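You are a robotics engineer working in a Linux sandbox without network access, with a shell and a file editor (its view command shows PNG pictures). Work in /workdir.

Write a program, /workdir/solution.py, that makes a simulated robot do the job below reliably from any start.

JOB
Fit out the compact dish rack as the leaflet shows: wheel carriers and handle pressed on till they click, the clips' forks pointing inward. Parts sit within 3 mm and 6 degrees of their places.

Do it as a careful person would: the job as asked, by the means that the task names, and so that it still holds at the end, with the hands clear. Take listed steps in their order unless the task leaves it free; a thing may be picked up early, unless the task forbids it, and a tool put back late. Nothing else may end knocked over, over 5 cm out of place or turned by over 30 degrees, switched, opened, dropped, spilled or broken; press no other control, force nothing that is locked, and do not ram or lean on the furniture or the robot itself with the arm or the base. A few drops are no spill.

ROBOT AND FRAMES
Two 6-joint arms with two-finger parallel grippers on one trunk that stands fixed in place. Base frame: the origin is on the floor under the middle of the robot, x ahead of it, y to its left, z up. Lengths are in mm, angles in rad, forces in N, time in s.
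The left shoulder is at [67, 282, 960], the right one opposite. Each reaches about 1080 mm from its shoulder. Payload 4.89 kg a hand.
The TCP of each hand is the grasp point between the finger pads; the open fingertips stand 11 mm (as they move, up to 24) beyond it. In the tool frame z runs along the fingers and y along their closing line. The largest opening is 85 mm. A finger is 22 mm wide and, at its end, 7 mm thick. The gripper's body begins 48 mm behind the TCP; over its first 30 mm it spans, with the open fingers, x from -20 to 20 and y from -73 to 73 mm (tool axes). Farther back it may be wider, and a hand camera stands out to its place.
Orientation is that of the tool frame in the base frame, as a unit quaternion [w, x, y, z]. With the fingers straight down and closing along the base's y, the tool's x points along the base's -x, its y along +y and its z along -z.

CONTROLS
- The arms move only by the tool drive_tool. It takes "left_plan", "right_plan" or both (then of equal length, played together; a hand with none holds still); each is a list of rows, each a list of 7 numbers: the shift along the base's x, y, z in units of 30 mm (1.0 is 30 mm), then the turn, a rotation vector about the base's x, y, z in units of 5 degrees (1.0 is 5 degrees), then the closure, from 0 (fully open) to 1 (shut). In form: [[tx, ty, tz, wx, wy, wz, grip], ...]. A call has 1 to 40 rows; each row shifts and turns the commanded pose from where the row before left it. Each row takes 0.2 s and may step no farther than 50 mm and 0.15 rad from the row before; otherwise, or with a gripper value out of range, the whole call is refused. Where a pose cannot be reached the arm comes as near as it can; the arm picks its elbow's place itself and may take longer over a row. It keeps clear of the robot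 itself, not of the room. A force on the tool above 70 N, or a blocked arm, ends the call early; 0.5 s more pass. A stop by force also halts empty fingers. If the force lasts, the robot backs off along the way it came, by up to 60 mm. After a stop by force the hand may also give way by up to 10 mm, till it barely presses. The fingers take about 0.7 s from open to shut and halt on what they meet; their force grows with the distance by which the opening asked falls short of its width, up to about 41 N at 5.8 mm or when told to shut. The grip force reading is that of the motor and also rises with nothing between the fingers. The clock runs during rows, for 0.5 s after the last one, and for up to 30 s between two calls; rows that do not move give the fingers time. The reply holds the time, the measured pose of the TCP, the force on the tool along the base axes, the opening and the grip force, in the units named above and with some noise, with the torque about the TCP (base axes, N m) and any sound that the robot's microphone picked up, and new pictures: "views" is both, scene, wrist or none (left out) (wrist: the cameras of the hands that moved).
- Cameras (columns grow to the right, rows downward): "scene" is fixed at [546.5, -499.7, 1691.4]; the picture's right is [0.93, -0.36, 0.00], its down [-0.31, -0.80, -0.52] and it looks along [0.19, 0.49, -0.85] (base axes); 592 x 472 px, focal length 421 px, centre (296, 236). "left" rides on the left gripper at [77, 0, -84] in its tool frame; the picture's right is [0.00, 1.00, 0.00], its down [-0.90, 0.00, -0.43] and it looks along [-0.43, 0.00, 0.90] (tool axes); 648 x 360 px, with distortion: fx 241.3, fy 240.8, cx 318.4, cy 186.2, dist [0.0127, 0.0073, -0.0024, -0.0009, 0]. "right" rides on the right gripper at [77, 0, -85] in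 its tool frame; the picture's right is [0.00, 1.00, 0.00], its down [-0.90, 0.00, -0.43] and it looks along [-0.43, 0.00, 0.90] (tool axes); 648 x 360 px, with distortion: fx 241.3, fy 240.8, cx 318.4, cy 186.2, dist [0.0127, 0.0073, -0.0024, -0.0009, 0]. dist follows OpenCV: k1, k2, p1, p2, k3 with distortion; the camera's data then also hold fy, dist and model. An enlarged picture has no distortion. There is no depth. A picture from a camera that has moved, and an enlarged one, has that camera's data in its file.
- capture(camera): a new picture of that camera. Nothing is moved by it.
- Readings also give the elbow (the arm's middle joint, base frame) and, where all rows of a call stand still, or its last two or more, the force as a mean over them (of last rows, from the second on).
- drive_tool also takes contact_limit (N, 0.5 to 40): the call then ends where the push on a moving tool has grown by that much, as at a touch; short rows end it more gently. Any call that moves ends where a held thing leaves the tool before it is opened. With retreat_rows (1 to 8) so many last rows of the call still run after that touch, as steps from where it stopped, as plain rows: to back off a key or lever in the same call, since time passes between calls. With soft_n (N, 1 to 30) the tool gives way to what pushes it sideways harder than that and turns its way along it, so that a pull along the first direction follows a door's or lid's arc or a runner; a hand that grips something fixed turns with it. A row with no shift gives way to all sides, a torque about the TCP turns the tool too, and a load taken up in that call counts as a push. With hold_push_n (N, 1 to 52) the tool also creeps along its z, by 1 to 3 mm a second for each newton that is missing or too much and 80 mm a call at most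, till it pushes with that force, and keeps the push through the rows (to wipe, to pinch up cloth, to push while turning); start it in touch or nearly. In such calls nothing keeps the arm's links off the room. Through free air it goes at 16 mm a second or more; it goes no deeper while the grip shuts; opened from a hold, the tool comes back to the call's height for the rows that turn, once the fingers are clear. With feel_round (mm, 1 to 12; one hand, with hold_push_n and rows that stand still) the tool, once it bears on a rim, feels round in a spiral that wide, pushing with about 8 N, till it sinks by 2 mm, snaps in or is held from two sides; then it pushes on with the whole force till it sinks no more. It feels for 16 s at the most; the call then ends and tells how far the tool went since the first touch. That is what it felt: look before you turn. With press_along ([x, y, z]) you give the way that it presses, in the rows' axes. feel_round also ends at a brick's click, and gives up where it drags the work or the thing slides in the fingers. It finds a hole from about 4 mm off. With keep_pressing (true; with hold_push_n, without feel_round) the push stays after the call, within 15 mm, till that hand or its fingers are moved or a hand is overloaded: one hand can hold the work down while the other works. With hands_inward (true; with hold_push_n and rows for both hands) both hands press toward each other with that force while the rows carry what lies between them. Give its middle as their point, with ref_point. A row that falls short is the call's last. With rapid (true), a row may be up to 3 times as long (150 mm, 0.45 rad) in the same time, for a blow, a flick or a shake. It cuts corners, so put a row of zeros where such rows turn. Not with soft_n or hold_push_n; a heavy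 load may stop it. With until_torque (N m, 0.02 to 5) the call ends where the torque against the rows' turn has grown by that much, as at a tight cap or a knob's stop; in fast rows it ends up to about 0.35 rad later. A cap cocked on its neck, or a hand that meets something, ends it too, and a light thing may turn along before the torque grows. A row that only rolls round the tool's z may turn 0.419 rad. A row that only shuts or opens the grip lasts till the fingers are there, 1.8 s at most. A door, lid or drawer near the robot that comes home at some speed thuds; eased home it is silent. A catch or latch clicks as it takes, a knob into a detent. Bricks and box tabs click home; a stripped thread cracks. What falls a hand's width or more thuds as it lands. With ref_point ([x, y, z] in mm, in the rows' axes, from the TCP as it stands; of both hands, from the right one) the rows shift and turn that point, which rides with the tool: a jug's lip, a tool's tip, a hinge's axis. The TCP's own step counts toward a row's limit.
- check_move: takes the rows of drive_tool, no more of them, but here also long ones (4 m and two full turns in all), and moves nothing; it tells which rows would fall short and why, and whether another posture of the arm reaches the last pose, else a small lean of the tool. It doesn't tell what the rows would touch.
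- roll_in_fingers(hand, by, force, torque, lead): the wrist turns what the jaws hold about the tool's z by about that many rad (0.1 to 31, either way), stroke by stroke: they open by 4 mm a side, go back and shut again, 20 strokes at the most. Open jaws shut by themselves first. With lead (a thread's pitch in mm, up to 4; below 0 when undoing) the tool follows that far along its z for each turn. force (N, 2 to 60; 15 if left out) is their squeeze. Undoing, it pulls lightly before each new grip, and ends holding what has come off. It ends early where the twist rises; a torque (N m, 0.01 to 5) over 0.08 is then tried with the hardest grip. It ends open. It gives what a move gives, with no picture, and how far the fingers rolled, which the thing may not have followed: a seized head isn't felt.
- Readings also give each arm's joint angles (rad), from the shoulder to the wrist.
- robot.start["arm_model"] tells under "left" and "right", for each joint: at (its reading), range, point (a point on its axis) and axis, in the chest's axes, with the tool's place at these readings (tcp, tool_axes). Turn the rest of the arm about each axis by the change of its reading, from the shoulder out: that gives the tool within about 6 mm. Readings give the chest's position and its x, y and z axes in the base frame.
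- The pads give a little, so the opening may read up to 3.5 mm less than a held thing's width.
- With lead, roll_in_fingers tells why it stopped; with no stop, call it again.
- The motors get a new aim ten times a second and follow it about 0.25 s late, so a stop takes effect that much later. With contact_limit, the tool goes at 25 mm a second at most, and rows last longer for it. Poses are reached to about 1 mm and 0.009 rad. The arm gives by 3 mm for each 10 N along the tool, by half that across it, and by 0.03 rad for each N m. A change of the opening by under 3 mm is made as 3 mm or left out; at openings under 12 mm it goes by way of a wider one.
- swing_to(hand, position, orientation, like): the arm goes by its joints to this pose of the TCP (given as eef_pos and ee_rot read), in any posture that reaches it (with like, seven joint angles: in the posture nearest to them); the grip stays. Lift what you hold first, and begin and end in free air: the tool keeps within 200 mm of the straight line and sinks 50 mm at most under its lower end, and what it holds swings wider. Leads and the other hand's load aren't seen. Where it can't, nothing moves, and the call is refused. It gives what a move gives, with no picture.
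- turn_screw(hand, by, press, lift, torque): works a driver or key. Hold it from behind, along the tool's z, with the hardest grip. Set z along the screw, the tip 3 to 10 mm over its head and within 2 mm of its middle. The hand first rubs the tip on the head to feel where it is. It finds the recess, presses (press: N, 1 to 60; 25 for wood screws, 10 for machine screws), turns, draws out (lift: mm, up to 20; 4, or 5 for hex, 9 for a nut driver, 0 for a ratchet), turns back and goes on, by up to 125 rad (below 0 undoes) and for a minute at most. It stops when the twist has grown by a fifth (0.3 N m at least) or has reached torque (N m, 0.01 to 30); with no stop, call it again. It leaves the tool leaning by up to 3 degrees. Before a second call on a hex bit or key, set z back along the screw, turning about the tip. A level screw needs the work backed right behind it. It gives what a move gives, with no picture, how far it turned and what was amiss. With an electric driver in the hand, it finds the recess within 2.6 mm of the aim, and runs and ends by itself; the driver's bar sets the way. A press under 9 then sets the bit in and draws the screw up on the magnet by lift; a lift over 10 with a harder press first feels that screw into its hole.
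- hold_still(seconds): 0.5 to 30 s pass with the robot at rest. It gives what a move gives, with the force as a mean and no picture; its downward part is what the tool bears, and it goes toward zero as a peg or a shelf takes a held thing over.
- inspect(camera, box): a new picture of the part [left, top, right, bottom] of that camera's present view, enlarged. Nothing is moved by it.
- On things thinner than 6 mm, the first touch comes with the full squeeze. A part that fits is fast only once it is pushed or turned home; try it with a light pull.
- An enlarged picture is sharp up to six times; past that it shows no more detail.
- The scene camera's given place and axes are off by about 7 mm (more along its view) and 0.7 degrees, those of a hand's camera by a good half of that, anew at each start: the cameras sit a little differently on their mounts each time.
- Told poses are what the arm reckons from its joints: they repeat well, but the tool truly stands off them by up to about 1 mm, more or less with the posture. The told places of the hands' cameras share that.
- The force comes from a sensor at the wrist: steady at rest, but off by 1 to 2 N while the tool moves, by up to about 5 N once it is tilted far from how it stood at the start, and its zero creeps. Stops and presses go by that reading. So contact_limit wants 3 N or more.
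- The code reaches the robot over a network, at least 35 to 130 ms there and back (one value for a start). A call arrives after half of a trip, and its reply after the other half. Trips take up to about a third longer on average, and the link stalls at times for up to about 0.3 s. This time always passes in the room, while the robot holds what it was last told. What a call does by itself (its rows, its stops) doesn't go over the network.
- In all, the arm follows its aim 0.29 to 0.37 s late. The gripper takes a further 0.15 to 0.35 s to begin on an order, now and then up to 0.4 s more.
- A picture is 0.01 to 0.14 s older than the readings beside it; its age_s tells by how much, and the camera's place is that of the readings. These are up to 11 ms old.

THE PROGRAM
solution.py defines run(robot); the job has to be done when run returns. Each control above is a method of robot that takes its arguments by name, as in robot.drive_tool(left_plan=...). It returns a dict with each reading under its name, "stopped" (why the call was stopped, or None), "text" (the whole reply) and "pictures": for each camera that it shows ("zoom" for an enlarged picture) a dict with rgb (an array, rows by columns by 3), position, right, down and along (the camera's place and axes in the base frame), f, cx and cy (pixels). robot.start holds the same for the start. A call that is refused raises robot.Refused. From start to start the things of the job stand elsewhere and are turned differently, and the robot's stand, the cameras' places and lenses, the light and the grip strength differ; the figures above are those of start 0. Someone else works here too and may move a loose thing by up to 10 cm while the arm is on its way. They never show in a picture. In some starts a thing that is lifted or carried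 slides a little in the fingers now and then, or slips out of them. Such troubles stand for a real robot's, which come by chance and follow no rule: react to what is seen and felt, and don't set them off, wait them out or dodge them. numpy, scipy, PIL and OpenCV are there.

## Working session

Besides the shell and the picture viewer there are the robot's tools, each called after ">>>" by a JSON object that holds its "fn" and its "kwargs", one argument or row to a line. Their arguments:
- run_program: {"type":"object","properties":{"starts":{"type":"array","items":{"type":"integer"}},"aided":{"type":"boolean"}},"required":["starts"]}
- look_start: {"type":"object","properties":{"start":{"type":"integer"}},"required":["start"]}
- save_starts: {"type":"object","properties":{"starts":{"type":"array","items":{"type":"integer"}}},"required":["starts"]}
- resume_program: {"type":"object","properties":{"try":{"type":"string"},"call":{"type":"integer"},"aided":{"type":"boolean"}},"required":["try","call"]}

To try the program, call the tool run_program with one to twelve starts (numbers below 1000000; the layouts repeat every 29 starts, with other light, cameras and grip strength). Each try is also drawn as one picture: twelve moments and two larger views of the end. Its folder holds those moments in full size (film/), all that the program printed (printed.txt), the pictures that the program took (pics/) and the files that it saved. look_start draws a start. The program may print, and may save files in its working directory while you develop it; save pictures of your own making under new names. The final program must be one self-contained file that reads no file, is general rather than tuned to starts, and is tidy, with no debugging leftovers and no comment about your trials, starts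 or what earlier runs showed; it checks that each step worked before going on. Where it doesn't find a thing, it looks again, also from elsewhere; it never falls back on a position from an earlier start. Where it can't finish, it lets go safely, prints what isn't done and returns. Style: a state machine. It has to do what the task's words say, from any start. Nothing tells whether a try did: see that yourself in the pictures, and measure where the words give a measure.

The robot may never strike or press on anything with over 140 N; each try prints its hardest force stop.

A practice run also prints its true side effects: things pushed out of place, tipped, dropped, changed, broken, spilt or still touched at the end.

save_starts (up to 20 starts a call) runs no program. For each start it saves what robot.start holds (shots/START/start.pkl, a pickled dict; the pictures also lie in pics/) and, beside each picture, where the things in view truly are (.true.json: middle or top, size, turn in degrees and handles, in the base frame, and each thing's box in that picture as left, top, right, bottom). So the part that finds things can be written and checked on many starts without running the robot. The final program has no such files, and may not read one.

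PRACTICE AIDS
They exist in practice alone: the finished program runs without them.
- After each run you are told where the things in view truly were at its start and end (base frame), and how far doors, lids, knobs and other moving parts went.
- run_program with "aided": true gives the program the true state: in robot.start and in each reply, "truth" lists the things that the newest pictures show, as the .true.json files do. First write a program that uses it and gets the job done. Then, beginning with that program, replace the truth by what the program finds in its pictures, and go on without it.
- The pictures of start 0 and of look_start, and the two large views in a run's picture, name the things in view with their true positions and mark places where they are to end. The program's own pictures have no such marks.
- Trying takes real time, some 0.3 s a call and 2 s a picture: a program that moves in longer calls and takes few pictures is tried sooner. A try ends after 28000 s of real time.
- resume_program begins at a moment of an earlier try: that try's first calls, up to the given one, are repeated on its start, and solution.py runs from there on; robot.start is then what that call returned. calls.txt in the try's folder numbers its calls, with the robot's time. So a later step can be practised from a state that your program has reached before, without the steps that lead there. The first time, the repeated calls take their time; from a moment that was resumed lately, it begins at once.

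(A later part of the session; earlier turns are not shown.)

```bash
cd /workdir; cat src/f_arm.py devtail.py src/e_find.py
```

```text
# ---------------------------------------------------------------- arms

UPPER_ARM, FOREARM, WRIST_OFFSET, WRIST_AHEAD, WRIST_TO_TCP = 425.0, 392.1, 134.0, 100.0, 242.0
FULL_OPENING = 85.0
CAMERA_AXES = np.array([[0, 1, 0], [-0.9026, 0, -0.4305], [-0.4305, 0, 0.9026]]).T
DOWN = np.diag([-1.0, 1.0, -1.0])
FRAME_SIZE = np.array([648.0, 360.0])


class Mishap(Exception):
    """A step didn't work out."""


class Arm:
    """One arm with its gripper and camera.

    Joints are given as: azimuth, shoulder, elbow, wrist pitch, wrist lean and roll.
    """

    def __init__(self, robot, side):
        self.robot, self.side, self.reply = robot, side, robot.start
        self.inward = -1.0 if side == "left" else 1.0
        self.base = np.add(robot.start["chest position"], robot.start["arm_model"][side]["point"][0])
        self.aim = self.pose
        self.parked = frame(turn(Z, -25 * self.inward) @ DOWN, (430, -560 * self.inward, 1080))
        self.opening, self.snags, self.heard = FULL_OPENING, [], set()
        picture = robot.start["pictures"][side]
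        self.lens = picture["f"], np.array([picture["cx"], picture["cy"]])
        self.told_mount = frame(Rotation.from_matrix(CAMERA_AXES).as_matrix(),
                                apply(inverse(self.pose), picture["position"]))
        self.mount, self.finger_view = self.told_mount, None

    @property
    def pose(self):
        w, x, y, z = self.reply[self.side + "_ee_rot"]
        return frame(Rotation.from_quat([x, y, z, w]).as_matrix(), self.reply[self.side + "_eef_pos"])

    @property
    def width(self):
        return float(self.reply[self.side + "_width"])

    @property
    def force(self):
        return np.array(self.reply[self.side + "_wrist_force"], float)

    def height_over(self, tool):
        return self.pose[2, 3] - tool[2, 3]

    def joints_for(self, poses):
        """Joint angles for tool poses in the arm's usual posture, and whether they are within reach."""
        poses = np.asarray(poses)
        tool_x, tool_z = poses[..., :3, 0], poses[..., :3, 2]
        wrist = poses[..., :3, 3] - WRIST_TO_TCP * tool_z - self.base
        radius = np.maximum(np.hypot(wrist[..., 0], wrist[..., 1]), WRIST_OFFSET)
        azimuth = np.arctan2(wrist[..., 1], wrist[..., 0]) - self.inward * np.arcsin(WRIST_OFFSET / radius)
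        ahead = np.stack([np.cos(azimuth), np.sin(azimuth), 0 * azimuth], axis=-1)
        left = np.cross(Z, ahead)
        link = unit(np.cross(tool_z, left))
        inner = wrist - WRIST_AHEAD * link
        out, up = (inner * ahead).sum(-1), inner[..., 2]
        cosine = (out ** 2 + up ** 2 - UPPER_ARM ** 2 - FOREARM ** 2) / (2 * UPPER_ARM * FOREARM)
        elbow = np.arccos(np.clip(cosine, -1, 1))
        shoulder = np.arctan2(out, up) - np.arctan2(FOREARM * np.sin(elbow), UPPER_ARM + FOREARM * np.cos(elbow))
        pitch = np.arctan2(link[..., 2], (link * ahead).sum(-1))
        lean = np.arcsin(np.clip((tool_z * left).sum(-1), -1, 1))
        roll = np.arctan2((np.cross(link, tool_x) * tool_z).sum(-1), -(link * tool_x).sum(-1))
        within = (elbow > 0.16) & (elbow < 2.6) & (np.abs(roll) < 2.98) & (np.abs(lean) < 1.15) & (np.abs(pitch) < 1.3)
        meets_forearm = (-self.inward * lean > 0.92) & (pitch > -0.05)
        return np.stack([azimuth, shoulder, elbow, pitch, lean, roll], axis=-1), within & ~meets_forearm

    def drawn_back(self, pose):
        """The pose, brought as much nearer as the arm needs to reach it."""
        back = unit((self.base - pose[:3, 3]) * (1, 1, 0))
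        tries = np.array([shifted(pose, distance * back) for distance in range(0, 120, 4)])
        return tries[np.argmax(self.joints_for(tries)[0][:, 2] > 0.16)]

    def links(self, joints):
        """Tool poses for joint angles, with the elbow, the forearm's end and the two wrist centres."""
        azimuth, shoulder, elbow, pitch, lean, roll = np.moveaxis(np.asarray(joints, float)[..., None], -2, 0)
        ahead = np.cos(azimuth) * X + np.sin(azimuth) * Y
        left = np.cross(Z, ahead)
        bend = self.base + UPPER_ARM * (np.sin(shoulder) * ahead + np.cos(shoulder) * Z)
        end = bend + FOREARM * (np.sin(shoulder + elbow) * ahead + np.cos(shoulder + elbow) * Z)
        inner = end + self.inward * WRIST_OFFSET * left
        link = np.cos(pitch) * ahead + np.sin(pitch) * Z
        outer = inner + WRIST_AHEAD * link
        tool_z = np.cos(lean) * np.cross(left, link) + np.sin(lean) * left
        tool_x = -np.cos(roll) * link + np.sin(roll) * np.cross(tool_z, link)
        poses = np.zeros(tool_z.shape[:-1] + (4, 4))
        poses[..., :3, :] = np.stack([tool_x, np.cross(tool_z, tool_x), tool_z, outer + WRIST_TO_TCP * tool_z], axis=-1)
        poses[..., 3, 3] = 1
        return poses, (bend, end, inner, outer)

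    def follow(self, poses, step=40.0, rest=1, **options):
        """Drives through poses in rows of at most step mm. Returns why it stopped early, or None."""
        rows, last = [], self.aim
        for pose in poses:
            shift, rotation = pose[:3, 3] - last[:3, 3], rotation_between(last, pose)
            count = int(max(1, np.ceil(np.linalg.norm(shift) / step), np.ceil(np.linalg.norm(rotation) / 0.14)))
            rows += [[*(shift / 30 / count), *(np.degrees(rotation) / 5 / count)]] * count
            last = pose
        rows += [[0.0] * 6] * rest
        closure = 1 - self.opening / FULL_OPENING
        for first in range(0, len(rows), 40):
            plan = [[float(v) for v in (*row, closure)] for row in rows[first:first + 40]]
            self.reply = self.robot.drive_tool(**{self.side + "_plan": plan}, **options)
            self.heard.update(str(self.reply.get("heard", "")).replace(",", " ").split())
            if self.reply["stopped"]:
                self.aim = self.pose
                return str(self.reply["stopped"])
        self.aim = last
        return None

    def settle(self, pose):
        """Goes to a pose nearby, and corrects by what the joints read."""
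        for _ in range(3):
            shift, angle = gap(self.pose, pose)
            if shift > 0.6 or angle > 0.35:
                self.aim = self.pose
                self.follow([pose], step=15)
        self.aim = pose

    def set_opening(self, opening):
        if opening != self.opening:
            self.opening = float(opening)
            self.follow([], rest=3)

    def snap(self, box):
        reply = self.robot.inspect(camera=self.side, box=[int(round(v)) for v in box])
        return View(reply["pictures"]["zoom"], self.told_mount, self.mount, self.width)

    def look_at(self, points, margin):
        """An enlarged picture that holds the points with so many mm around them."""
        focal, centre = self.lens
        q = apply(inverse(self.pose @ self.mount), points)
        depth = np.maximum(q[:, 2:], 30)
        low = np.clip(focal * (q[:, :2] - margin) / depth + centre, 0, FRAME_SIZE).min(axis=0)
        high = np.clip(focal * (q[:, :2] + margin) / depth + centre, 0, FRAME_SIZE).max(axis=0)
        size = FRAME_SIZE * np.clip(((high - low) / FRAME_SIZE).max(), 1 / 6, 1)
        low = np.clip((low + high - size) / 2, 0, FRAME_SIZE - size)
        return self.snap([*low, *(low + size)])


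import pickle, time, traceback
from PIL import Image
np.set_printoptions(precision=2, suppress=True, linewidth=200, legacy='1.25')
LOG = None; SHOWN = []; CALLS = [0]; JOB = [None]
def log(*a):
    global LOG
    if LOG is None: LOG = open('log.txt', 'w')
    print('[%d]' % CALLS[0], *a, file=LOG, flush=True)
    if a[0] == '==' and a[1] in ('choose', 'survey') and JOB[0]: dump(JOB[0])
def dump(j):
    sc = j.scene
    if sc.rack is None: return
    d = dict(rack=sc.rack, table=sc.table, holder=sc.holder, top=sc.top, strangers=np.array(sc.strangers, np.float16), parts=[(LEAFLET_ORDER.index(p.kind), p.pose, p.propped, p.seat) for p in sc.parts],
             mounts=[a.mount for a in j.arms], told=[a.told_mount for a in j.arms], opening=[a.opening for a in j.arms])
    import gzip
    pickle.dump(d, gzip.open('state%03d.gz' % CALLS[0], 'wb', 1))
def log_move(m):
    k = m.part.kind; d = lambda P: 'r%d(%d,%d)' % (k.rest_of(P), P[0, 3], P[1, 3])
    log('MOVE', k.name, m.arm.side, d(m.part.pose), '>', d(m.goal) if m.seat is None else 'S%d' % m.seat, 'w%d' % m.grasp.width,
        'tilt %d/%d' % (round(tilt_of(m.part.pose @ m.grasp.tool)), round(tilt_of(m.goal @ m.grasp.tool))), 'cost %.1f' % m.cost)
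def log_stock(sc):
    log('stock', {k.name: sc.missing(k) for k in LEAFLET_ORDER if sc.missing(k)}, ' '.join('%s.r%d%s(%d,%d)%.2f' % (p.kind.name[:4], p.kind.rest_of(p.pose), '^' * p.propped, *p.pose[:2, 3], p.score) for p in sc.loose()))
def log_arm(a, tag, T):
    r = a.reply
    log('   ', tag, 'off', a.pose[:3, 3] - T[:3, 3], '%.1fdeg' % gap(a.pose, T)[1], 'F', a.force, 'M', np.array(r[a.side + '_moment']), 'w', a.width, 'contact' if 'as was asked' in str(r['stopped']) else (r['stopped'] or '')[:140], r.get('heard', ''))
def show(view, body, pose, fit, scenery):
    name = {id(k.solids): k.name for k in LEAFLET_ORDER}.get(id(body.solids), 'rack')
    log('    look#%d' % len(SHOWN), name, 'shift', middle_of(Body(body.solids, pose)) - middle_of(body), 'rot', np.degrees(rotation_between(body.pose, pose)), 'support %.2f n %d' % (fit.support, fit.count))
    im = (255 * (np.clip(view.rgb - 5, 0, 255) / 255) ** (1 / 1.4)).astype(np.uint8)
    p = outline(view, Body(body.solids, pose), [view.fingers, *scenery])[0]
    for q in view.project(p)[0]: cv2.circle(im, tuple(int(v) for v in np.round(q)), 1, (255, 0, 0), -1)
    Image.fromarray(im).save('look%03d.jpg' % len(SHOWN), quality=85)
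    SHOWN.append(1)
    pickle.dump((view.pic, view.tool, view.mount, view.width, name, body.pose, pose, [({id(k.solids): k.name for k in LEAFLET_ORDER}.get(id(b.solids), 'rack' if b.solids is RACK else 'holder'), b.pose) for b in scenery]), open('look%03d.pkl' % (len(SHOWN) - 1), 'wb'))
_init = View.__init__
def _vinit(self, picture, told_mount, mount, width):
    _init(self, picture, told_mount, mount, width); self.pic, self.width = dict(picture), width
View.__init__ = _vinit
_S = Survey.__init__
def _sinit(self, views, table):
    _S(self, views, table)
    pickle.dump([(v.pic, v.tool, v.mount, v.width) for v in views], open('survey%03d.pkl' % CALLS[0], 'wb'))
Survey.__init__ = _sinit
class Rec:
    def __init__(s, robot): s._r = robot; s.start = robot.start; s.Refused = robot.Refused
    def __getattr__(s, n):
        f = getattr(s._r, n)
        def g(**kw):
            CALLS[0] += 1
            r = f(**kw)
            if r.get('heard') or 'force on the tool' in str(r.get('stopped')) and 'as was asked' not in str(r.get('stopped')): log('    HEARD', r.get('heard'), str(r.get('stopped'))[:150])
            if r.get('time', 0) > LIMIT: raise SystemError('dev time limit')
            if 'truth' in r: TRUTH[CALLS[0]] = r['truth']
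            return r
        return g
RESUME = None; LIMIT = 1900; TRUTH = {}
def trouble(j, m):
    log('TROUBLE', m)
    r = j.arms[0].robot.capture(camera='scene')
    Image.fromarray(np.array(r['pictures']['scene']['rgb'])[..., :3]).save('trouble%03d.jpg' % CALLS[0], quality=90)
def run(robot):
    t0 = time.time()
    j = JOB[0] = Job(Rec(robot)) if RESUME is None else RESUME(Rec(robot))
    try: j.run()
    finally: pickle.dump(TRUTH, open('truth.pkl', 'wb')); log('real time', round(time.time() - t0), 'cpu', round(time.process_time()), 'robot time', j.arms[0].reply['time'], j.arms[1].reply['time'])


# ---------------------------------------------------------------- finding things on the table

CELL, CORNER, CELLS = 2.0, (440.0, -800.0), (420, 800)
LEVELS, LEVEL_STEP = 24, 6.0
PLACES = CELL * np.moveaxis(np.indices(CELLS), 0, -1) + CORNER


def cells_of(points):
    return tuple(np.clip((points[..., k] - CORNER[k]) / CELL + 0.5, 0, CELLS[k] - 1).astype(np.intp) for k in (0, 1))


def disc(radius):
    reach = int(round(radius / CELL))
    return cv2.getStructuringElement(cv2.MORPH_ELLIPSE, (2 * reach + 1,) * 2)


def depth_within(mask):
    return cv2.distanceTransform(mask.astype(np.uint8), cv2.DIST_L2, 3).clip(0, 500) * CELL


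def opened(mask, radius):
    return depth_within(depth_within(mask) <= radius) <= radius


def closed(mask, radius):
    return ~opened(~mask, radius)


def steepest_rise(profile):
    return int(ndimage.correlate1d(profile, [-1] * 6 + [1] * 6, mode="nearest").argmax())


class Survey:
    """What a set of views shows on level planes above the table, leaving out what some bodies cover.

    top marks what lies within the table's near and right edges.
    """

    def __init__(self, views, table, left_out=()):
        self.views, self.table, self.layers = views, table, {}
        free = [~view.silhouette(left_out, 2.0) for view in views]
        self.masks = [{tint: mask * f for tint, mask in view.masks.items()} for view, f in zip(views, free)]
        bare = self.shows("table", 0).astype(float)
        right = steepest_rise(bare.mean(axis=0))
        near = steepest_rise(bare[:, right:].mean(axis=1))
        self.top = np.zeros(CELLS, np.uint8)
        self.top[near:, right:] = 1

    def laid_out(self, images, height):
        for view, image in zip(self.views, images):
            plane = np.column_stack([CELL * Y, CELL * X, np.r_[CORNER, self.table + height] - view.eye])
            lens = np.column_stack([view.focal * X, view.focal * Y, np.r_[view.centre, 1]])
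            yield cv2.warpPerspective(image / np.float32(255), lens @ view.pose[:3, :3].T @ plane, CELLS[::-1],
                                      flags=cv2.INTER_LINEAR | cv2.WARP_INVERSE_MAP)

    def shows(self, tint, height):
        """The share of the views that show this tint at each place of the plane."""
        key = tint, int(round(height / 3))
        if key not in self.layers:
            total = sum(self.laid_out([m[tint] for m in self.masks], 3 * key[1]))
            share = total if tint == "seen" else total / np.maximum(self.shows("seen", height), 0.5)
            self.layers[key] = share.astype(np.float16)
        return self.layers[key]

    def open_at(self, height, onto="timber"):
        """Whether some view looks through each place of the plane onto bare wood."""
        key = "open", onto, int(round(height / 3))
        if key not in self.layers:
            best = functools.reduce(np.maximum, self.laid_out([m[onto] for m in self.masks], 3 * key[2]))
            self.layers[key] = best.astype(np.float16)
        return self.layers[key]

    def candidates(self, solids, rest, count, period=360, clearest=None):
        """The likeliest poses of a shape that lies in this rest pose and looks the same after a period's turn."""
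        yaws = np.arange(0, period, 3 if solids is RACK else 6)
        groups, ring, anchor = template(solids, rest, clearest)
        start = (self.shows(*anchor[:2]) > 0.45) & (cv2.erode(self.top, disc(2)) > 0)
        start[1::2], start[:, 1::2] = False, False
        places = PLACES[start]
        merits = np.zeros((len(yaws), len(places)))
        floor, trust = np.where(self.top, self.open_at(0), 0.7), np.where(self.top, 1.0, 0.35)
        for row, yaw in zip(merits, yaws):
            R = turn(Z, yaw)[:2, :2]
            alive, merit = np.arange(len(places)), np.ones(len(places))
            for tint, points in groups:
                under = [cells_of(places[alive] + R @ p[:2]) for p in points]
                merit *= np.mean([self.shows(tint, p[2])[c] * trust[c] for p, c in zip(points, under)], axis=0) ** (1 / len(groups))
                alive, merit = alive[merit > 0.45], merit[merit > 0.45]
            around = [cells_of(places[alive] + R @ p[:2]) for p in ring]
            row[alive] = merit * np.mean([np.maximum(floor[c], self.open_at(p[2])[c]) for p, c in zip(ring, around)], axis=0)
        found = []
        while len(found) < count and merits.size and merits.max() > 0.3:
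            k, n = np.unravel_index(merits.argmax(), merits.shape)
            found.append((merits[k, n], frame(turn(Z, yaws[k]), np.r_[places[n], self.table]) @ shifted(rest, np.r_[-anchor[2], 0])))
            alike = np.abs((yaws - yaws[k] + period / 2) % period - period / 2) < 50
            merits[np.ix_(alike, np.linalg.norm(places - places[n], axis=1) < 25)] = 0
        return found

    def fillings(self, kind, ground, allowed, count):
        """The poses, turned any way, in which a part rests on the ground and best fills a patch of its own tints."""
        random, tints = np.random.default_rng(0), {s.tint for s in kind.solids} - {"hole", "slot"}
        masks = [np.minimum(m["seen"] - m["timber"], np.max([m[tint] for tint in tints], axis=0)) for m in self.masks]
        filled = np.zeros((LEVELS + 2, *CELLS), np.float16)
        for level in range(LEVELS):
            height = (level + 0.5) * LEVEL_STEP
            filled[level + 1] = sum(self.laid_out(masks, height)) / np.maximum(self.shows("seen", height), 1.5)
        core = np.argwhere((filled > 0.6) & allowed)
        if not len(core):
            return []
        points = np.concatenate([kind.points[:50], kind.shell(8, 50)]).astype(np.float32)

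        def merits(poses):
            placed = apply_each(poses.astype(np.float32), points)
            cells, height = cells_of(placed), placed[..., 2] - self.table
            values = filled[np.clip(height / LEVEL_STEP + 1.3, 0, LEVELS + 1).astype(np.intp), cells[0], cells[1]].astype(np.float32)
            afloat = ramp((height - ground[cells])[:, :50].min(axis=1), 4, 30)
            values = np.where(allowed[cells], values, np.arange(100) >= 50)
            return values[:, :50].mean(axis=1) - 0.7 * values[:, 50:].mean(axis=1) - afloat, placed[:, :8]

        level, row, column = random.choice(core, 40000).T
        poses = np.tile(np.eye(4), (len(level), 1, 1))
        poses[:, :3, :3] = Rotation.from_quat(random.normal(size=(len(level), 4))).as_matrix()
        anchors = poses[:, :3, :3] @ random.choice(kind.points, len(level))[:, :, None]
        poses[:, :3, 3] = np.column_stack([PLACES[row, column], self.table + (level - 0.5) * LEVEL_STEP]) - anchors[..., 0]
        middle, size = kind.points.mean(axis=0), np.linalg.norm(np.ptp(kind.points, axis=0)) / 2
        for scatter, kept in ((9, 400), (7, 250), (5, 150), (4, 100), (3, 60), (2, 30), (0, count)):
            merit, marks = merits(poses)
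            left, best = np.argsort(-merit)[:4000], []
            while len(left) and len(best) < kept:
                best.append(left[0])
                left = left[np.abs(marks[left] - marks[left[0]]).max(axis=(1, 2)) > 14]
            if not scatter:
                return [(merit[k], poses[k]) for k in best if merit[k] > 0.2]
            poses = poses[np.resize(best, 16000)]
            steps = scatter * random.normal(size=(len(poses), 6)) * (np.arange(len(poses)) >= len(best))[:, None]
            centres = apply_each(poses, [middle])[:, 0] + 0.7 * steps[:, :3]
            poses[:, :3, :3] = Rotation.from_rotvec(steps[:, 3:] / size).as_matrix() @ poses[:, :3, :3]
            poses[:, :3, 3] = centres - poses[:, :3, :3] @ middle

    def strangers(self, bodies):
        """The likely and the greatest possible heights of things other than the table and these bodies.

        A wide pale thing is the leaflet, which leans back; others hide more than they fill.
        """
        odd = [(m["seen"] - m["timber"]) * ~v.silhouette(bodies, 5.0) for v, m in zip(self.views, self.masks)]
        standing = (sum(self.laid_out(odd, 0)) > 0.5) | (self.shows("seen", 0) < 0.5)
        standing &= (self.open_at(0, "table") < 0.7) & (cv2.erode(self.top, disc(8)) > 0)
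        standing, heights = opened(standing, 6), np.zeros(CELLS, np.float32)
        for height in range(15, 301, 15):
            heights[closed(standing, 10)] = height
            standing &= self.open_at(height, "table") < 0.7
        leaflet = depth_within(~opened(closed((heights > 0) & (self.shows("pale", 0) > 0.5), 20), 45)) < 25
        slope = 12 + 1.9 * CELL * np.cumsum(leaflet & (heights > 0), axis=0, dtype=np.float32)
        possible = np.where(leaflet, np.minimum(heights, slope), heights)
        return np.where(leaflet, possible, np.minimum(heights, 90 + 2 * depth_within(heights > 0))), possible


def template(solids, rest, clearest):
    """Points on a resting shape's upper faces by tint, points just around it, and the anchor they start from."""
    corners = apply(rest, corners_of(solids))
    low, high = corners.min(axis=0) - 10, corners.max(axis=0) + 10
    pitch = max(1.0, (high - low).max() / 150)
    grid = np.stack(np.meshgrid(*[np.arange(low[k], high[k], pitch) for k in (0, 1)], [500.0], indexing="ij"), axis=-1)[:, :, 0]
    distance, which = first_hit(Body(solids, rest), grid.reshape(-1, 3), -Z)
    grid[..., 2] -= np.minimum(distance, 500).reshape(grid.shape[:2])
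    tints = np.array([s.tint for s in solids] + ["table"])[which].reshape(grid.shape[:2])
    depths = {tint: ndimage.distance_transform_edt(tints == tint) * pitch for tint in sorted(set(tints.ravel()) - {"table", "wire", "hole", "slot"})}
    main = clearest or max(depths, key=lambda tint: depths[tint].max() - 99 * (tint == "steel"))
    anchor = grid.reshape(-1, 3)[depths[main].argmax()]
    offset = np.r_[anchor[:2], 0]
    groups = [(tint, spread_out(grid[depth >= min(3.0, depth.max())] - offset, 14)) for tint, depth in depths.items()]
    away, (rows, columns) = ndimage.distance_transform_edt(tints == "table", return_indices=True)
    grid[..., 2] = grid[rows, columns, 2]
    return groups, spread_out(grid[np.abs(away * pitch - 6) <= pitch] - offset, 28), (main, anchor[2], anchor[:2])
```

```bash
cd /workdir; cat src/a_geometry.py src/c_shapes.py src/c_u_kinds.py
```

```text
"""Fits out the compact dish rack in the leaflet's order.

Each hand camera is calibrated on the rack and on its own fingers. Parts are found by
their colours, then measured by fitting models of their outlines to the pictures. A part
that one grasp can't take to its place is set down on the table and taken anew.
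Lengths are in mm, forces in N; poses are 4 x 4 matrices.
"""
import functools
import itertools
from collections import namedtuple

import cv2
import numpy as np
from scipy import ndimage
from scipy.spatial import ConvexHull
from scipy.spatial.transform import Rotation

# ---------------------------------------------------------------- geometry

X, Y, Z = np.eye(3)


def turn(axis, degrees):
    return Rotation.from_rotvec(np.radians(degrees) * np.asarray(axis, float)).as_matrix()


def frame(rotation=None, position=(0, 0, 0)):
    T = np.eye(4)
    if rotation is not None:
        T[:3, :3] = rotation
    T[:3, 3] = position
    return T


def inverse(T):
    return frame(T[:3, :3].T, -T[:3, :3].T @ T[:3, 3])


def apply(T, points):
    return np.asarray(points, float) @ T[:3, :3].T + T[:3, 3]


def apply_each(poses, points):
    return points @ np.swapaxes(poses[:, :3, :3], 1, 2) + poses[:, None, :3, 3]


def shifted(T, shift):
    moved = np.array(T, float)
    moved[..., :3, 3] += shift
    return moved


def twist(six, centre=np.zeros(3)):
    """A shift (mm) and a turn (rad) about centre, as one transform."""
    R = Rotation.from_rotvec(six[3:]).as_matrix()
    return frame(R, six[:3] + centre - R @ centre)


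def rotation_between(A, B):
    return Rotation.from_matrix(B[:3, :3] @ A[:3, :3].T).as_rotvec()


def gap(A, B):
    """How far two poses lie apart, in mm and in degrees."""
    return np.linalg.norm(A[:3, 3] - B[:3, 3]), np.degrees(np.linalg.norm(rotation_between(A, B)))


def unit(v):
    return v / np.maximum(np.linalg.norm(v, axis=-1, keepdims=True), 1e-9)


def ramp(value, zero, one):
    return np.clip((value - zero) / (one - zero), 0.0, 1.0)


def spread_out(points, count):
    """So many of the points, as far from each other as may be."""
    chosen, distance = [0], np.full(len(points), np.inf)
    for _ in range(min(count, len(points)) - 1):
        distance = np.minimum(distance, np.linalg.norm(points - points[chosen[-1]], axis=1))
        chosen.append(distance.argmax())
    return points[chosen]


class Solid:
    """A convex piece: the hull of its corners, grown by a radius. Only traced ones give edges."""

    def __init__(self, corners, tint, radius=0.0, traced=True):
        self.corners, self.tint = np.asarray(corners, float), tint
        self.radius, self.traced = radius, traced
        points = self.corners
        if len(points) == 2:
            along = unit(points[1] - points[0])
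            side = unit(np.cross(along, (0.3, 0.5, 0.81)))
            ring = [turn(along, a) @ side * 0.01 for a in range(0, 360, 45)]
            points = (points[:, None] + ring).reshape(-1, 3)
        planes = ConvexHull(points).equations
        planes = planes[np.unique(planes.round(4) + 0.0, axis=0, return_index=True)[1]]
        self.planes = planes - (0, 0, 0, radius)


Body = namedtuple("Body", "solids pose")


def about(half, middle=0.0):
    return middle - half, middle + half


def box(x, y, z, tint, radius=0.0, traced=True):
    spans = [(min(s) + radius, max(s) - radius) for s in (x, y, z)]
    return Solid(list(itertools.product(*spans)), tint, radius, traced)


def rod(start, end, radius, tint):
    return Solid([start, end], tint, radius)


def corners_of(solids):
    return np.concatenate([s.corners + sign * s.radius * axis
                           for s in solids for sign in (-1, 1) for axis in (X, Y, Z)])


def middle_of(body):
    corners = apply(body.pose, corners_of(body.solids))
    return (corners.min(axis=0) + corners.max(axis=0)) / 2


def depth_inside(solids, points):
    """How deep points lie in the solids; negative outside."""
    return np.max([-(points @ s.planes[:, :3].T + s.planes[:, 3]).max(axis=-1) for s in solids], axis=0)


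def first_hit(body, origins, ways):
    """Distance along each ray to the first solid of body, and that solid's index."""
    local = inverse(body.pose)
    origins, ways = np.atleast_2d(apply(local, origins)), np.atleast_2d(ways) @ local[:3, :3].T
    count = len(origins + ways)
    nearest, which = np.full(count, np.inf), np.full(count, -1)
    for index, solid in enumerate(body.solids if count else ()):
        slope = solid.planes[:, :3] @ ways.T
        slope[np.abs(slope) < 1e-9] = 1e-9
        reach = -(solid.planes[:, :3] @ origins.T + solid.planes[:, 3:]) / slope
        enter = np.where(slope < 0, reach, 0).max(axis=0)
        hit = (enter < np.where(slope > 0, reach, np.inf).min(axis=0)) & (enter < nearest)
        nearest[hit], which[hit] = enter[hit], index
    return nearest, which


# ---------------------------------------------------------------- shapes
# Every shape stands on its origin with z up, as it does in the finished rack.

BOTH = (-1, 1)
PEG_ROWS = (-38.8, 1.2, 41.2, 81.2, 121.2)
POSTS = (21.1, 101.1)
GROOVES = (-47.2, 0.0, 47.2)


def rack_shape():
    solids = [box(about(130.5), about(163.8), (0, 19.7), "wood")]
    for s in BOTH:
        for z in (22, 64.9, 97.7):
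            solids += [rod((118 * s, -141, z), (118 * s, 141, z), 2, "wire"),
                       rod((-105, 154.2 * s, z), (105, 154.2 * s, z), 2, "wire")]
        solids += [rod((118 * s, y, 32), (118 * s, y, 97), 2, "wire") for y in range(-140, 141, 40)]
        solids += [rod((x, 154.2 * s, 32), (x, 154.2 * s, 97), 2, "wire") for x in (-85, -30, 30, 85)]
        solids += [rod((30 * s, -144, 22), (30 * s, 144, 22), 2, "wire"),
                   box((76.4 * s, 102.5 * s), (-145, 139), (24, 27.8), "dark"),
                   box((96 * s, 101 * s), (-139, -80), (27.8, 40), "dark", traced=False),
                   box((76.4 * s, 96 * s), (-144.3, -139.3), (27.8, 40), "dark", traced=False),
                   box((76.4 * s, 96 * s), (-79.5, -74.5), (27.8, 40), "dark", traced=False),
                   box((120.5 * s, 130.5 * s), about(105), (19.7, 26), "wood", traced=False),
                   box(about(12), (156.5 * s, 163.8 * s), (19.7, 26), "wood", traced=False)]
        for t in BOTH:
            solids += [box(about(12, 64 * s), (152.4 * t, 188 * t), (31.6, 31.7), "steel"),
                       box(about(11.2, 64 * s), (153 * t, 187.2 * t), (22, 31), "table", traced=False),
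                       box(about(7, 64 * s), about(2, 180 * t), (31.7, 47.7), "steel", traced=False)]
    solids += [rod((-108, y, 22.5), (108, y, 22.5), 2, "wire") for y in range(-140, 141, 40)]
    for y in POSTS:
        solids += [box(about(9.8, 118), about(9.8, y), (93.7, 103.7), "dark", 0.8),
                   box(about(3.5, 118), about(3.5, y), (103.7, 119.7), "dark", 0.8)]
    return solids + [box(about(6.7, -118), about(44), (101.6, 101.7), "steel"),
                     box(about(6.2, -118), about(43.5), (94, 101), "table", traced=False),
                     box(about(2, -118), about(24.7), (101.7, 117.7), "steel", traced=False)]


def carrier_shape():
    solids = [box(about(9.8), about(18), (16, 34.5), "grey"), box(about(9.9), about(18), (34, 46), "grey", 1.5)]
    angles = np.radians(np.arange(0, 360, 15))
    for s in BOTH:
        solids.append(Solid([(x, 34.7 * s + 16 * np.cos(a), 16 + 16 * np.sin(a))
                             for x in about(6.5) for a in angles], "white"))
        solids += [box((7.3 * t, 9.8 * t), (17.5 * s, 39.6 * s), (13.2, 23.8), "grey") for t in BOTH]
    return solids


def tine_shape():
    solids = [box(about(6), about(16), (4, 64), "blue", 1.5), rod((0, -77, 8.2), (0, 77, 8.2), 2.5, "wire")]
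    for s in BOTH:
        solids.append(box(about(12), about(8, 85 * s), (0, 14), "blue", 0.5))
        solids += [rod((0, y * s, 10), (0, y * s, 60.5), 1.8, "wire") for y in (34.4, 51.6, 68.8)]
    return solids


def basket_shape():
    solids = [box(about(28), about(94), (0, 3), "dark", traced=False)]
    for s in BOTH:
        solids += [box((26 * s, 29 * s), about(95), (74.9, 75), "grey"),
                   box(about(29), (92 * s, 95 * s), (74.9, 75), "grey"),
                   box((26 * s, 29 * s), about(95), (0, 74.9), "dark"),
                   box(about(29), (92 * s, 95 * s), (0, 74.9), "dark")]
        solids += [box((22 * s, 26 * s), about(5, y), (3, 73), "dark", traced=False) for y in GROOVES]
    return solids


def divider_shape():
    return [box(about(1.5), about(25.5), (0, 72), "pale"), box(about(3), about(16), (72, 92), "white", 1)]


def clip_shape():
    prong = ((4.2, 26), (9.9, 26), (3.4, 42), (9.9, 46), (7.7, 49.7), (8.3, 49.7))
    return ([box(about(10), about(10), (0, 18), "white", 0.5), box(about(10), (10, 26), (0, 5), "white", 0.5),
             box(about(3.8), about(3.8), (18, 18.05), "hole"), box(about(4.3), about(4.3), (-0.05, 0), "hole")]
            + [Solid([(x * s, y, z) for x, y in prong for z in (0, 5)], "white") for s in BOTH])


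def handle_shape():
    return ([box(about(9), about(55), (0, 28), "blue", 0.5), box(about(2.5), about(25), (-0.05, 0), "slot", traced=False)]
            + [box((9 * s, 9.2 * s), about(46.3), (6, 21.1), "steel") for s in BOTH])


def holder_shape():
    return [box(about(60), about(34), (0, 26), "wood")]


def fingertip(width):
    """How far the fingertips stand beyond the TCP at this opening."""
    return np.sqrt(57.15 ** 2 - (width / 2 - 5) ** 2) - 32.3


def finger_shape(width):
    """Both fingers in the tool frame. Each pad has a light strip on the side that faces the camera."""
    tip, solids = fingertip(width), []
    profile = [(s * x, tip - z) for s in BOTH for x, z in ((11, 37), (11, 3.5), (10, 1), (7.5, 0))]
    for s in BOTH:
        def across(near, far):
            return s * (width / 2 - 0.4 + near), s * (width / 2 - 0.4 + far)

        solids += [Solid([(x, y, z) for x, z in profile for y in across(0, 7)], "black"),
                   box((11, 11.05), across(0, 7), (tip - 37, tip - 2.5), "grey"),
                   box(about(8), across(6, 14), (tip - 40, tip - 5), "black", traced=False),
                   box(about(8), across(-1.5, 18), (tip - 60, tip - 38), "black", traced=False),
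                   box(about(15), across(3, 38), (-70, tip - 43), "black", traced=False)]
    return solids


RACK, HOLDER = rack_shape(), holder_shape()

# Only its slot and a seam tell the handle from one that is turned over. Each: middle, half length, half width.
HANDLE_MARKS = ([((0, 0, 0), 20 * Y, 7 * X)] + [((0, 55 * t, 18), 6 * X, 4.5 * Z) for t in BOTH]
                + [((9 * s, 51 * t, 18), 2 * Y, 4.5 * Z) for s in BOTH for t in BOTH])
TURNED_OVER = frame(turn(Y, 180), (0, 0, 28))
HOLDER_SLOTS = [frame(None, (x, 0, 5)) for x in (-40, 0, 40)]


def skin(front, back, pitch):
    """Points on the faces of a piece that tapers between two rectangles, each (x span, y span, z)."""
    (front_low, front_high), (back_low, back_high) = [np.array([x, y, (z, z)], float).T for x, y, z in (front, back)]
    sizes = np.maximum(np.abs(front_high - front_low), np.abs(back_high - back_low)) + abs(back[2] - front[2]) * Z
    shares = np.stack(np.meshgrid(*[np.linspace(0, 1, int(np.ceil(n / pitch)) + 1) for n in sizes]), axis=-1).reshape(-1, 3)
    shares = shares[(shares[:, :2] % 1 == 0).any(axis=1) | (shares[:, 2] == 0)]
    depth = shares[:, 2:]
    return (front_low + shares * (front_high - front_low)) * (1 - depth) + (back_low + shares * (back_high - back_low)) * depth


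@functools.lru_cache(maxsize=None)
def hand_points(width, opening):
    """Points on the hand, in the tool frame, that cover its fingers from this opening down to this width."""
    tip, inner, outer = fingertip(width), width / 2 + 0.8, opening / 2
    pad, backing = (inner, outer + 7), (outer + 7, outer + 13.5)
    finger = np.concatenate([
        skin((about(8), pad, tip), (about(11), pad, tip - 3.2), 4),
        skin((about(11), pad, tip - 7), (about(11), pad, tip - 38), 6),
        skin((about(7.5), backing, tip - 6), (about(8), backing, tip - 38), 8),
        skin((about(15), (inner, outer + 20), tip - 39), (about(16), (inner, outer + 36), tip - 47), 8),
        skin((about(16), (inner, outer + 37), tip - 54), (about(22), (0, 79), -62), 12)])
    return np.concatenate([
        finger, finger * (1, -1, 1),
        skin((about(22), about(79), -70), (about(24), about(79), -100), 15),
        skin((about(38), about(40), -85), (about(42), about(42), -230), 22),
        skin(((-60, -35), about(30), -84), ((-60, -35), about(30), -128), 15),
        skin(((62, 97), about(18), -83), ((40, 106), about(18), -124), 15)])


# ---------------------------------------------------------------- kinds of parts and ways to grasp them

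HALF_TURN, QUARTER_TURN = frame(turn(Z, 180)), turn(Z, 90)
UPRIGHT, ON_SIDE, UPSIDE_DOWN = np.eye(3), turn(Y, 90), turn(Y, 180)
STEEPEST_GRASP = 62.0

# Two opposite faces: their middle, the axis and width between them, how far the fingertips
# may go past the middle, and how much wider the fingers open on each side. A toll makes a
# site a second choice; side is where the camera should be to see the part well.
Site = namedtuple("Site", "middle axis width depth play toll side", defaults=(0, (0, 0, 0)))
Grasp = namedtuple("Grasp", "tool width opening cost fits")


class Kind:
    """A kind of part.

    seats: its places, in the frame of the rack or of the host that it goes into.
    engage: how far it slides onto its seat; touch: the force that tells that it is held up on the way.
    lean: how far the hand may lean while it puts the part on.
    """

    def __init__(self, name, solids, rests, sites, spare_sites, seats, engage, touch, lean, host=None, clicks=False, symmetric=True):
        self.name, self.solids, self.sites, self.seats, self.host = name, solids, sites, seats, host
        self.spare_sites, self.engage, self.touch, self.lean, self.clicks = spare_sites, engage, touch, lean, clicks
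        self.corners = corners_of(solids)
        self.twins = [np.eye(4), HALF_TURN] if symmetric else [np.eye(4)]
        self.looks = [frame(R, -(self.corners @ R.T)[:, 2].min() * Z) for R in rests]
        self.rests = self.looks + [r @ twin for twin in self.twins[1:] for r in self.looks if abs(r[2, 2]) < 0.9]
        self.points = self.shell(0, 160)

    def shell(self, distance, count):
        """So many points that lie this far outside the part."""
        low, high = self.corners.min(axis=0) - distance, self.corners.max(axis=0) + distance
        axes = [np.linspace(a, b, int((b - a) / 2.5) + 2) for a, b in zip(low, high)]
        grid = np.stack(np.meshgrid(*axes), axis=-1).reshape(-1, 3)
        return spread_out(grid[np.abs(depth_inside(self.solids, grid) + distance) < 1.3], count)

    def rest_of(self, pose):
        return int(np.argmax([rest[2, :3] @ pose[2, :3] for rest in self.rests]))

    def offset(self, pose, other):
        """The farthest that any point of the part lies apart between two poses."""
        return np.linalg.norm(apply(pose, self.points) - apply(other, self.points), axis=1).max()

    def steady_rests(self):
        """The rest poses, by number, that have a wide enough foot."""
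        placed = [apply(rest, self.corners) for rest in self.rests]
        return [(index, self.rests[index]) for index, p in enumerate(placed) if np.ptp(p[p[:, 2] < 0.8, :2], axis=0).min() > 10]

    def settled(self, pose, height):
        """The nearest pose in which the part rests level at this height."""
        rest = self.rests[self.rest_of(pose)]
        R = pose[:3, :3] @ rest[:3, :3].T
        yaw = np.degrees(np.arctan2(R[1, 0] - R[0, 1], R[0, 0] + R[1, 1]))
        return frame(turn(Z, yaw), np.r_[pose[:2, 3], height]) @ rest

    def grasps(self):
        return self.grasps_on(self.sites, 15, range(len(self.rests)), 2.0)

    @functools.lru_cache(maxsize=None)
    def spare_grasps(self, rest):
        """Many more grasps for one rest pose, to get a part out of a tight place."""
        return self.grasps_on(self.sites + self.spare_sites, 5, [rest], 1.0)

    def grasps_on(self, sites, step, rests, clearance):
        """For every site and direction, the firmest grasp for each set of these rest poses that it suits."""
        best = {}
        for (number, site), angle in itertools.product(enumerate(sites), range(0, 360, step)):
            along = turn(site.axis, angle) @ np.cross(site.axis, Y if site.axis[0] else X)
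            R = np.column_stack([np.cross(site.axis, along), site.axis, along])
            possible = tuple(bool(index in rests and abs(rest[2, :3] @ site.axis) < 0.05
                                  and -rest[2, :3] @ along > np.cos(np.radians(STEEPEST_GRASP)))
                             for index, rest in enumerate(self.rests))
            for sunk, aside in itertools.product(np.arange(site.depth, -3, -1.5), (0, -2, 2, -5, 5)) if any(possible) else ():
                tool = frame(R, site.middle + (sunk - fingertip(site.width)) * along + aside * R[:, 0])
                grasp = self.grasp_at(site, tool, possible, clearance)
                if grasp:
                    key = number, angle, grasp.fits
                    best[key] = min(best.get(key, grasp), grasp, key=lambda g: g.cost)
                    if grasp.fits == possible:
                        break
        return [grasp._replace(tool=tool, cost=grasp.cost + sites[number].toll + 4 * (tool[:3, 0] @ sites[number].side < 0))
                for (number, _, _), grasp in best.items() for tool in (grasp.tool, grasp.tool @ HALF_TURN)]

    def grasp_at(self, site, tool, possible, clearance):
        """The grasp with this tool pose, if it is firm and can come down onto the part in some rest pose."""
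        opening = site.width + 2 * site.play
        hand = apply(tool, hand_points(site.width, opening))
        possible = [ok and apply(rest, hand)[:, 2].min() > clearance for ok, rest in zip(possible, self.rests)]
        pad = np.mgrid[-10:11:2.0, site.width / 2 - 0.9:site.width / 2:1, -36:0:2.0].reshape(3, -1).T + (fingertip(site.width) + 1) * Z
        area = any(possible) and 4 * min((depth_inside(self.solids, apply(tool, pad * (1, s, 1))) > 0).sum() for s in BOTH)
        near = hand[np.all(np.abs(hand - site.middle) < 105, axis=1)]
        fits = tuple(bool(ok and area >= 20 and np.isinf(
            first_hit(Body(self.solids, np.eye(4)), near - 1.2 * rest[2, :3], rest[2, :3])[0]).all())
            for ok, rest in zip(possible, self.rests))
        return Grasp(tool, site.width, opening, 150 / area, fits) if any(fits) else None


CARRIER = Kind("wheel carrier", carrier_shape(), [UPRIGHT, ON_SIDE, UPSIDE_DOWN],
               [Site((0, 0, 39), Y, 36, 7.5, 5), Site((0, 0, 34), X, 19.8, 6, 5), Site((0, 0, 31), Z, 30, 7.5, 5)],
               [Site((0, 34.7 * s, 16), turn(X, a) @ Z, 32, 7.5, 4) for s in BOTH for a in range(-45, 46, 15)]
               + [Site((0, 32 * s, 19), X, 19.6, 7.5, 4) for s in BOTH],
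               [frame(QUARTER_TURN, (64 * s, 180 * t, 15.7)) for t in BOTH for s in BOTH], 16, 14, 16, clicks=True)
TINE_ROW = Kind("tine row", tine_shape(), [UPRIGHT, turn(Y, 96.8)],
                [Site((0, 0, 50), X, 12, 10.5, 5), Site((0, 0, 55), Y, 32, 7.5, 1.7, toll=3)],
                [Site((0, 0, 34), Z, 60, 4.5, 5)] + [Site((0, 85 * s, 7), X, 24, 6, 5) for s in BOTH],
                [frame(QUARTER_TURN, (0, y, 27.8)) for y in PEG_ROWS], 12, 5, 31)
BASKET = Kind("basket", basket_shape(), [UPRIGHT, ON_SIDE],
              [Site((27.5 * s, 23 * t, 62), X, 3, 12, 6, side=t * Y) for s in BOTH for t in BOTH]
              + [Site((0, 93.5 * t, 62), Y, 3, 12, 5, toll=4) for t in BOTH],
              [Site((27.5 * s, 70 * t, 62), X, 3, 12, 5) for s in BOTH for t in BOTH] + [Site((0, 0, 37.5), Z, 75, 0, 4)],
              [frame(QUARTER_TURN, (0, -109.4, 27.8))], 12.2, 6, 31)
DIVIDER = Kind("divider", divider_shape(), [UPRIGHT, turn(Y, 88.8)],
               [Site((0, 0, 83), X, 6, 7.5, 6), Site((0, 0, 83), Y, 32, 7.5, 5)], [],
               [frame(QUARTER_TURN, (0, y, 4.5)) for y in GROOVES], 71, 5, 46, host=BASKET)
CLIP = Kind("clip", clip_shape(), [UPRIGHT, ON_SIDE, turn(Y, -90), UPSIDE_DOWN, turn(X, 90)],
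            [Site((0, 0, 10), X, 20, 7.5, 5), Site((0, 0, 11), Y, 20, 4.5, 5)],
            [Site((0, y, 3), X, 20, 3, 5) for y in (22, 36)] + [Site((0, 0, 9), Z, 18, 7.5, 5)],
            [frame(QUARTER_TURN, (118, y, 103.7)) for y in POSTS], 16, 8, 31, symmetric=False)
HANDLE = Kind("handle", handle_shape(), [UPRIGHT, ON_SIDE, UPSIDE_DOWN, turn(X, 90)],
              [Site((0, 0, 15), X, 18, 9, 5), Site((0, 0, 14), Z, 28, 7.5, 5)],
              [Site((0, 38 * s, 14), axis, width, 7.5, 4) for s in BOTH for axis, width in ((X, 18), (Z, 28))],
              [frame(None, (-118, 0, 101.7))], 16, 12, 31, clicks=True)
LEAFLET_ORDER = (CARRIER, TINE_ROW, BASKET, DIVIDER, CLIP, HANDLE)
```

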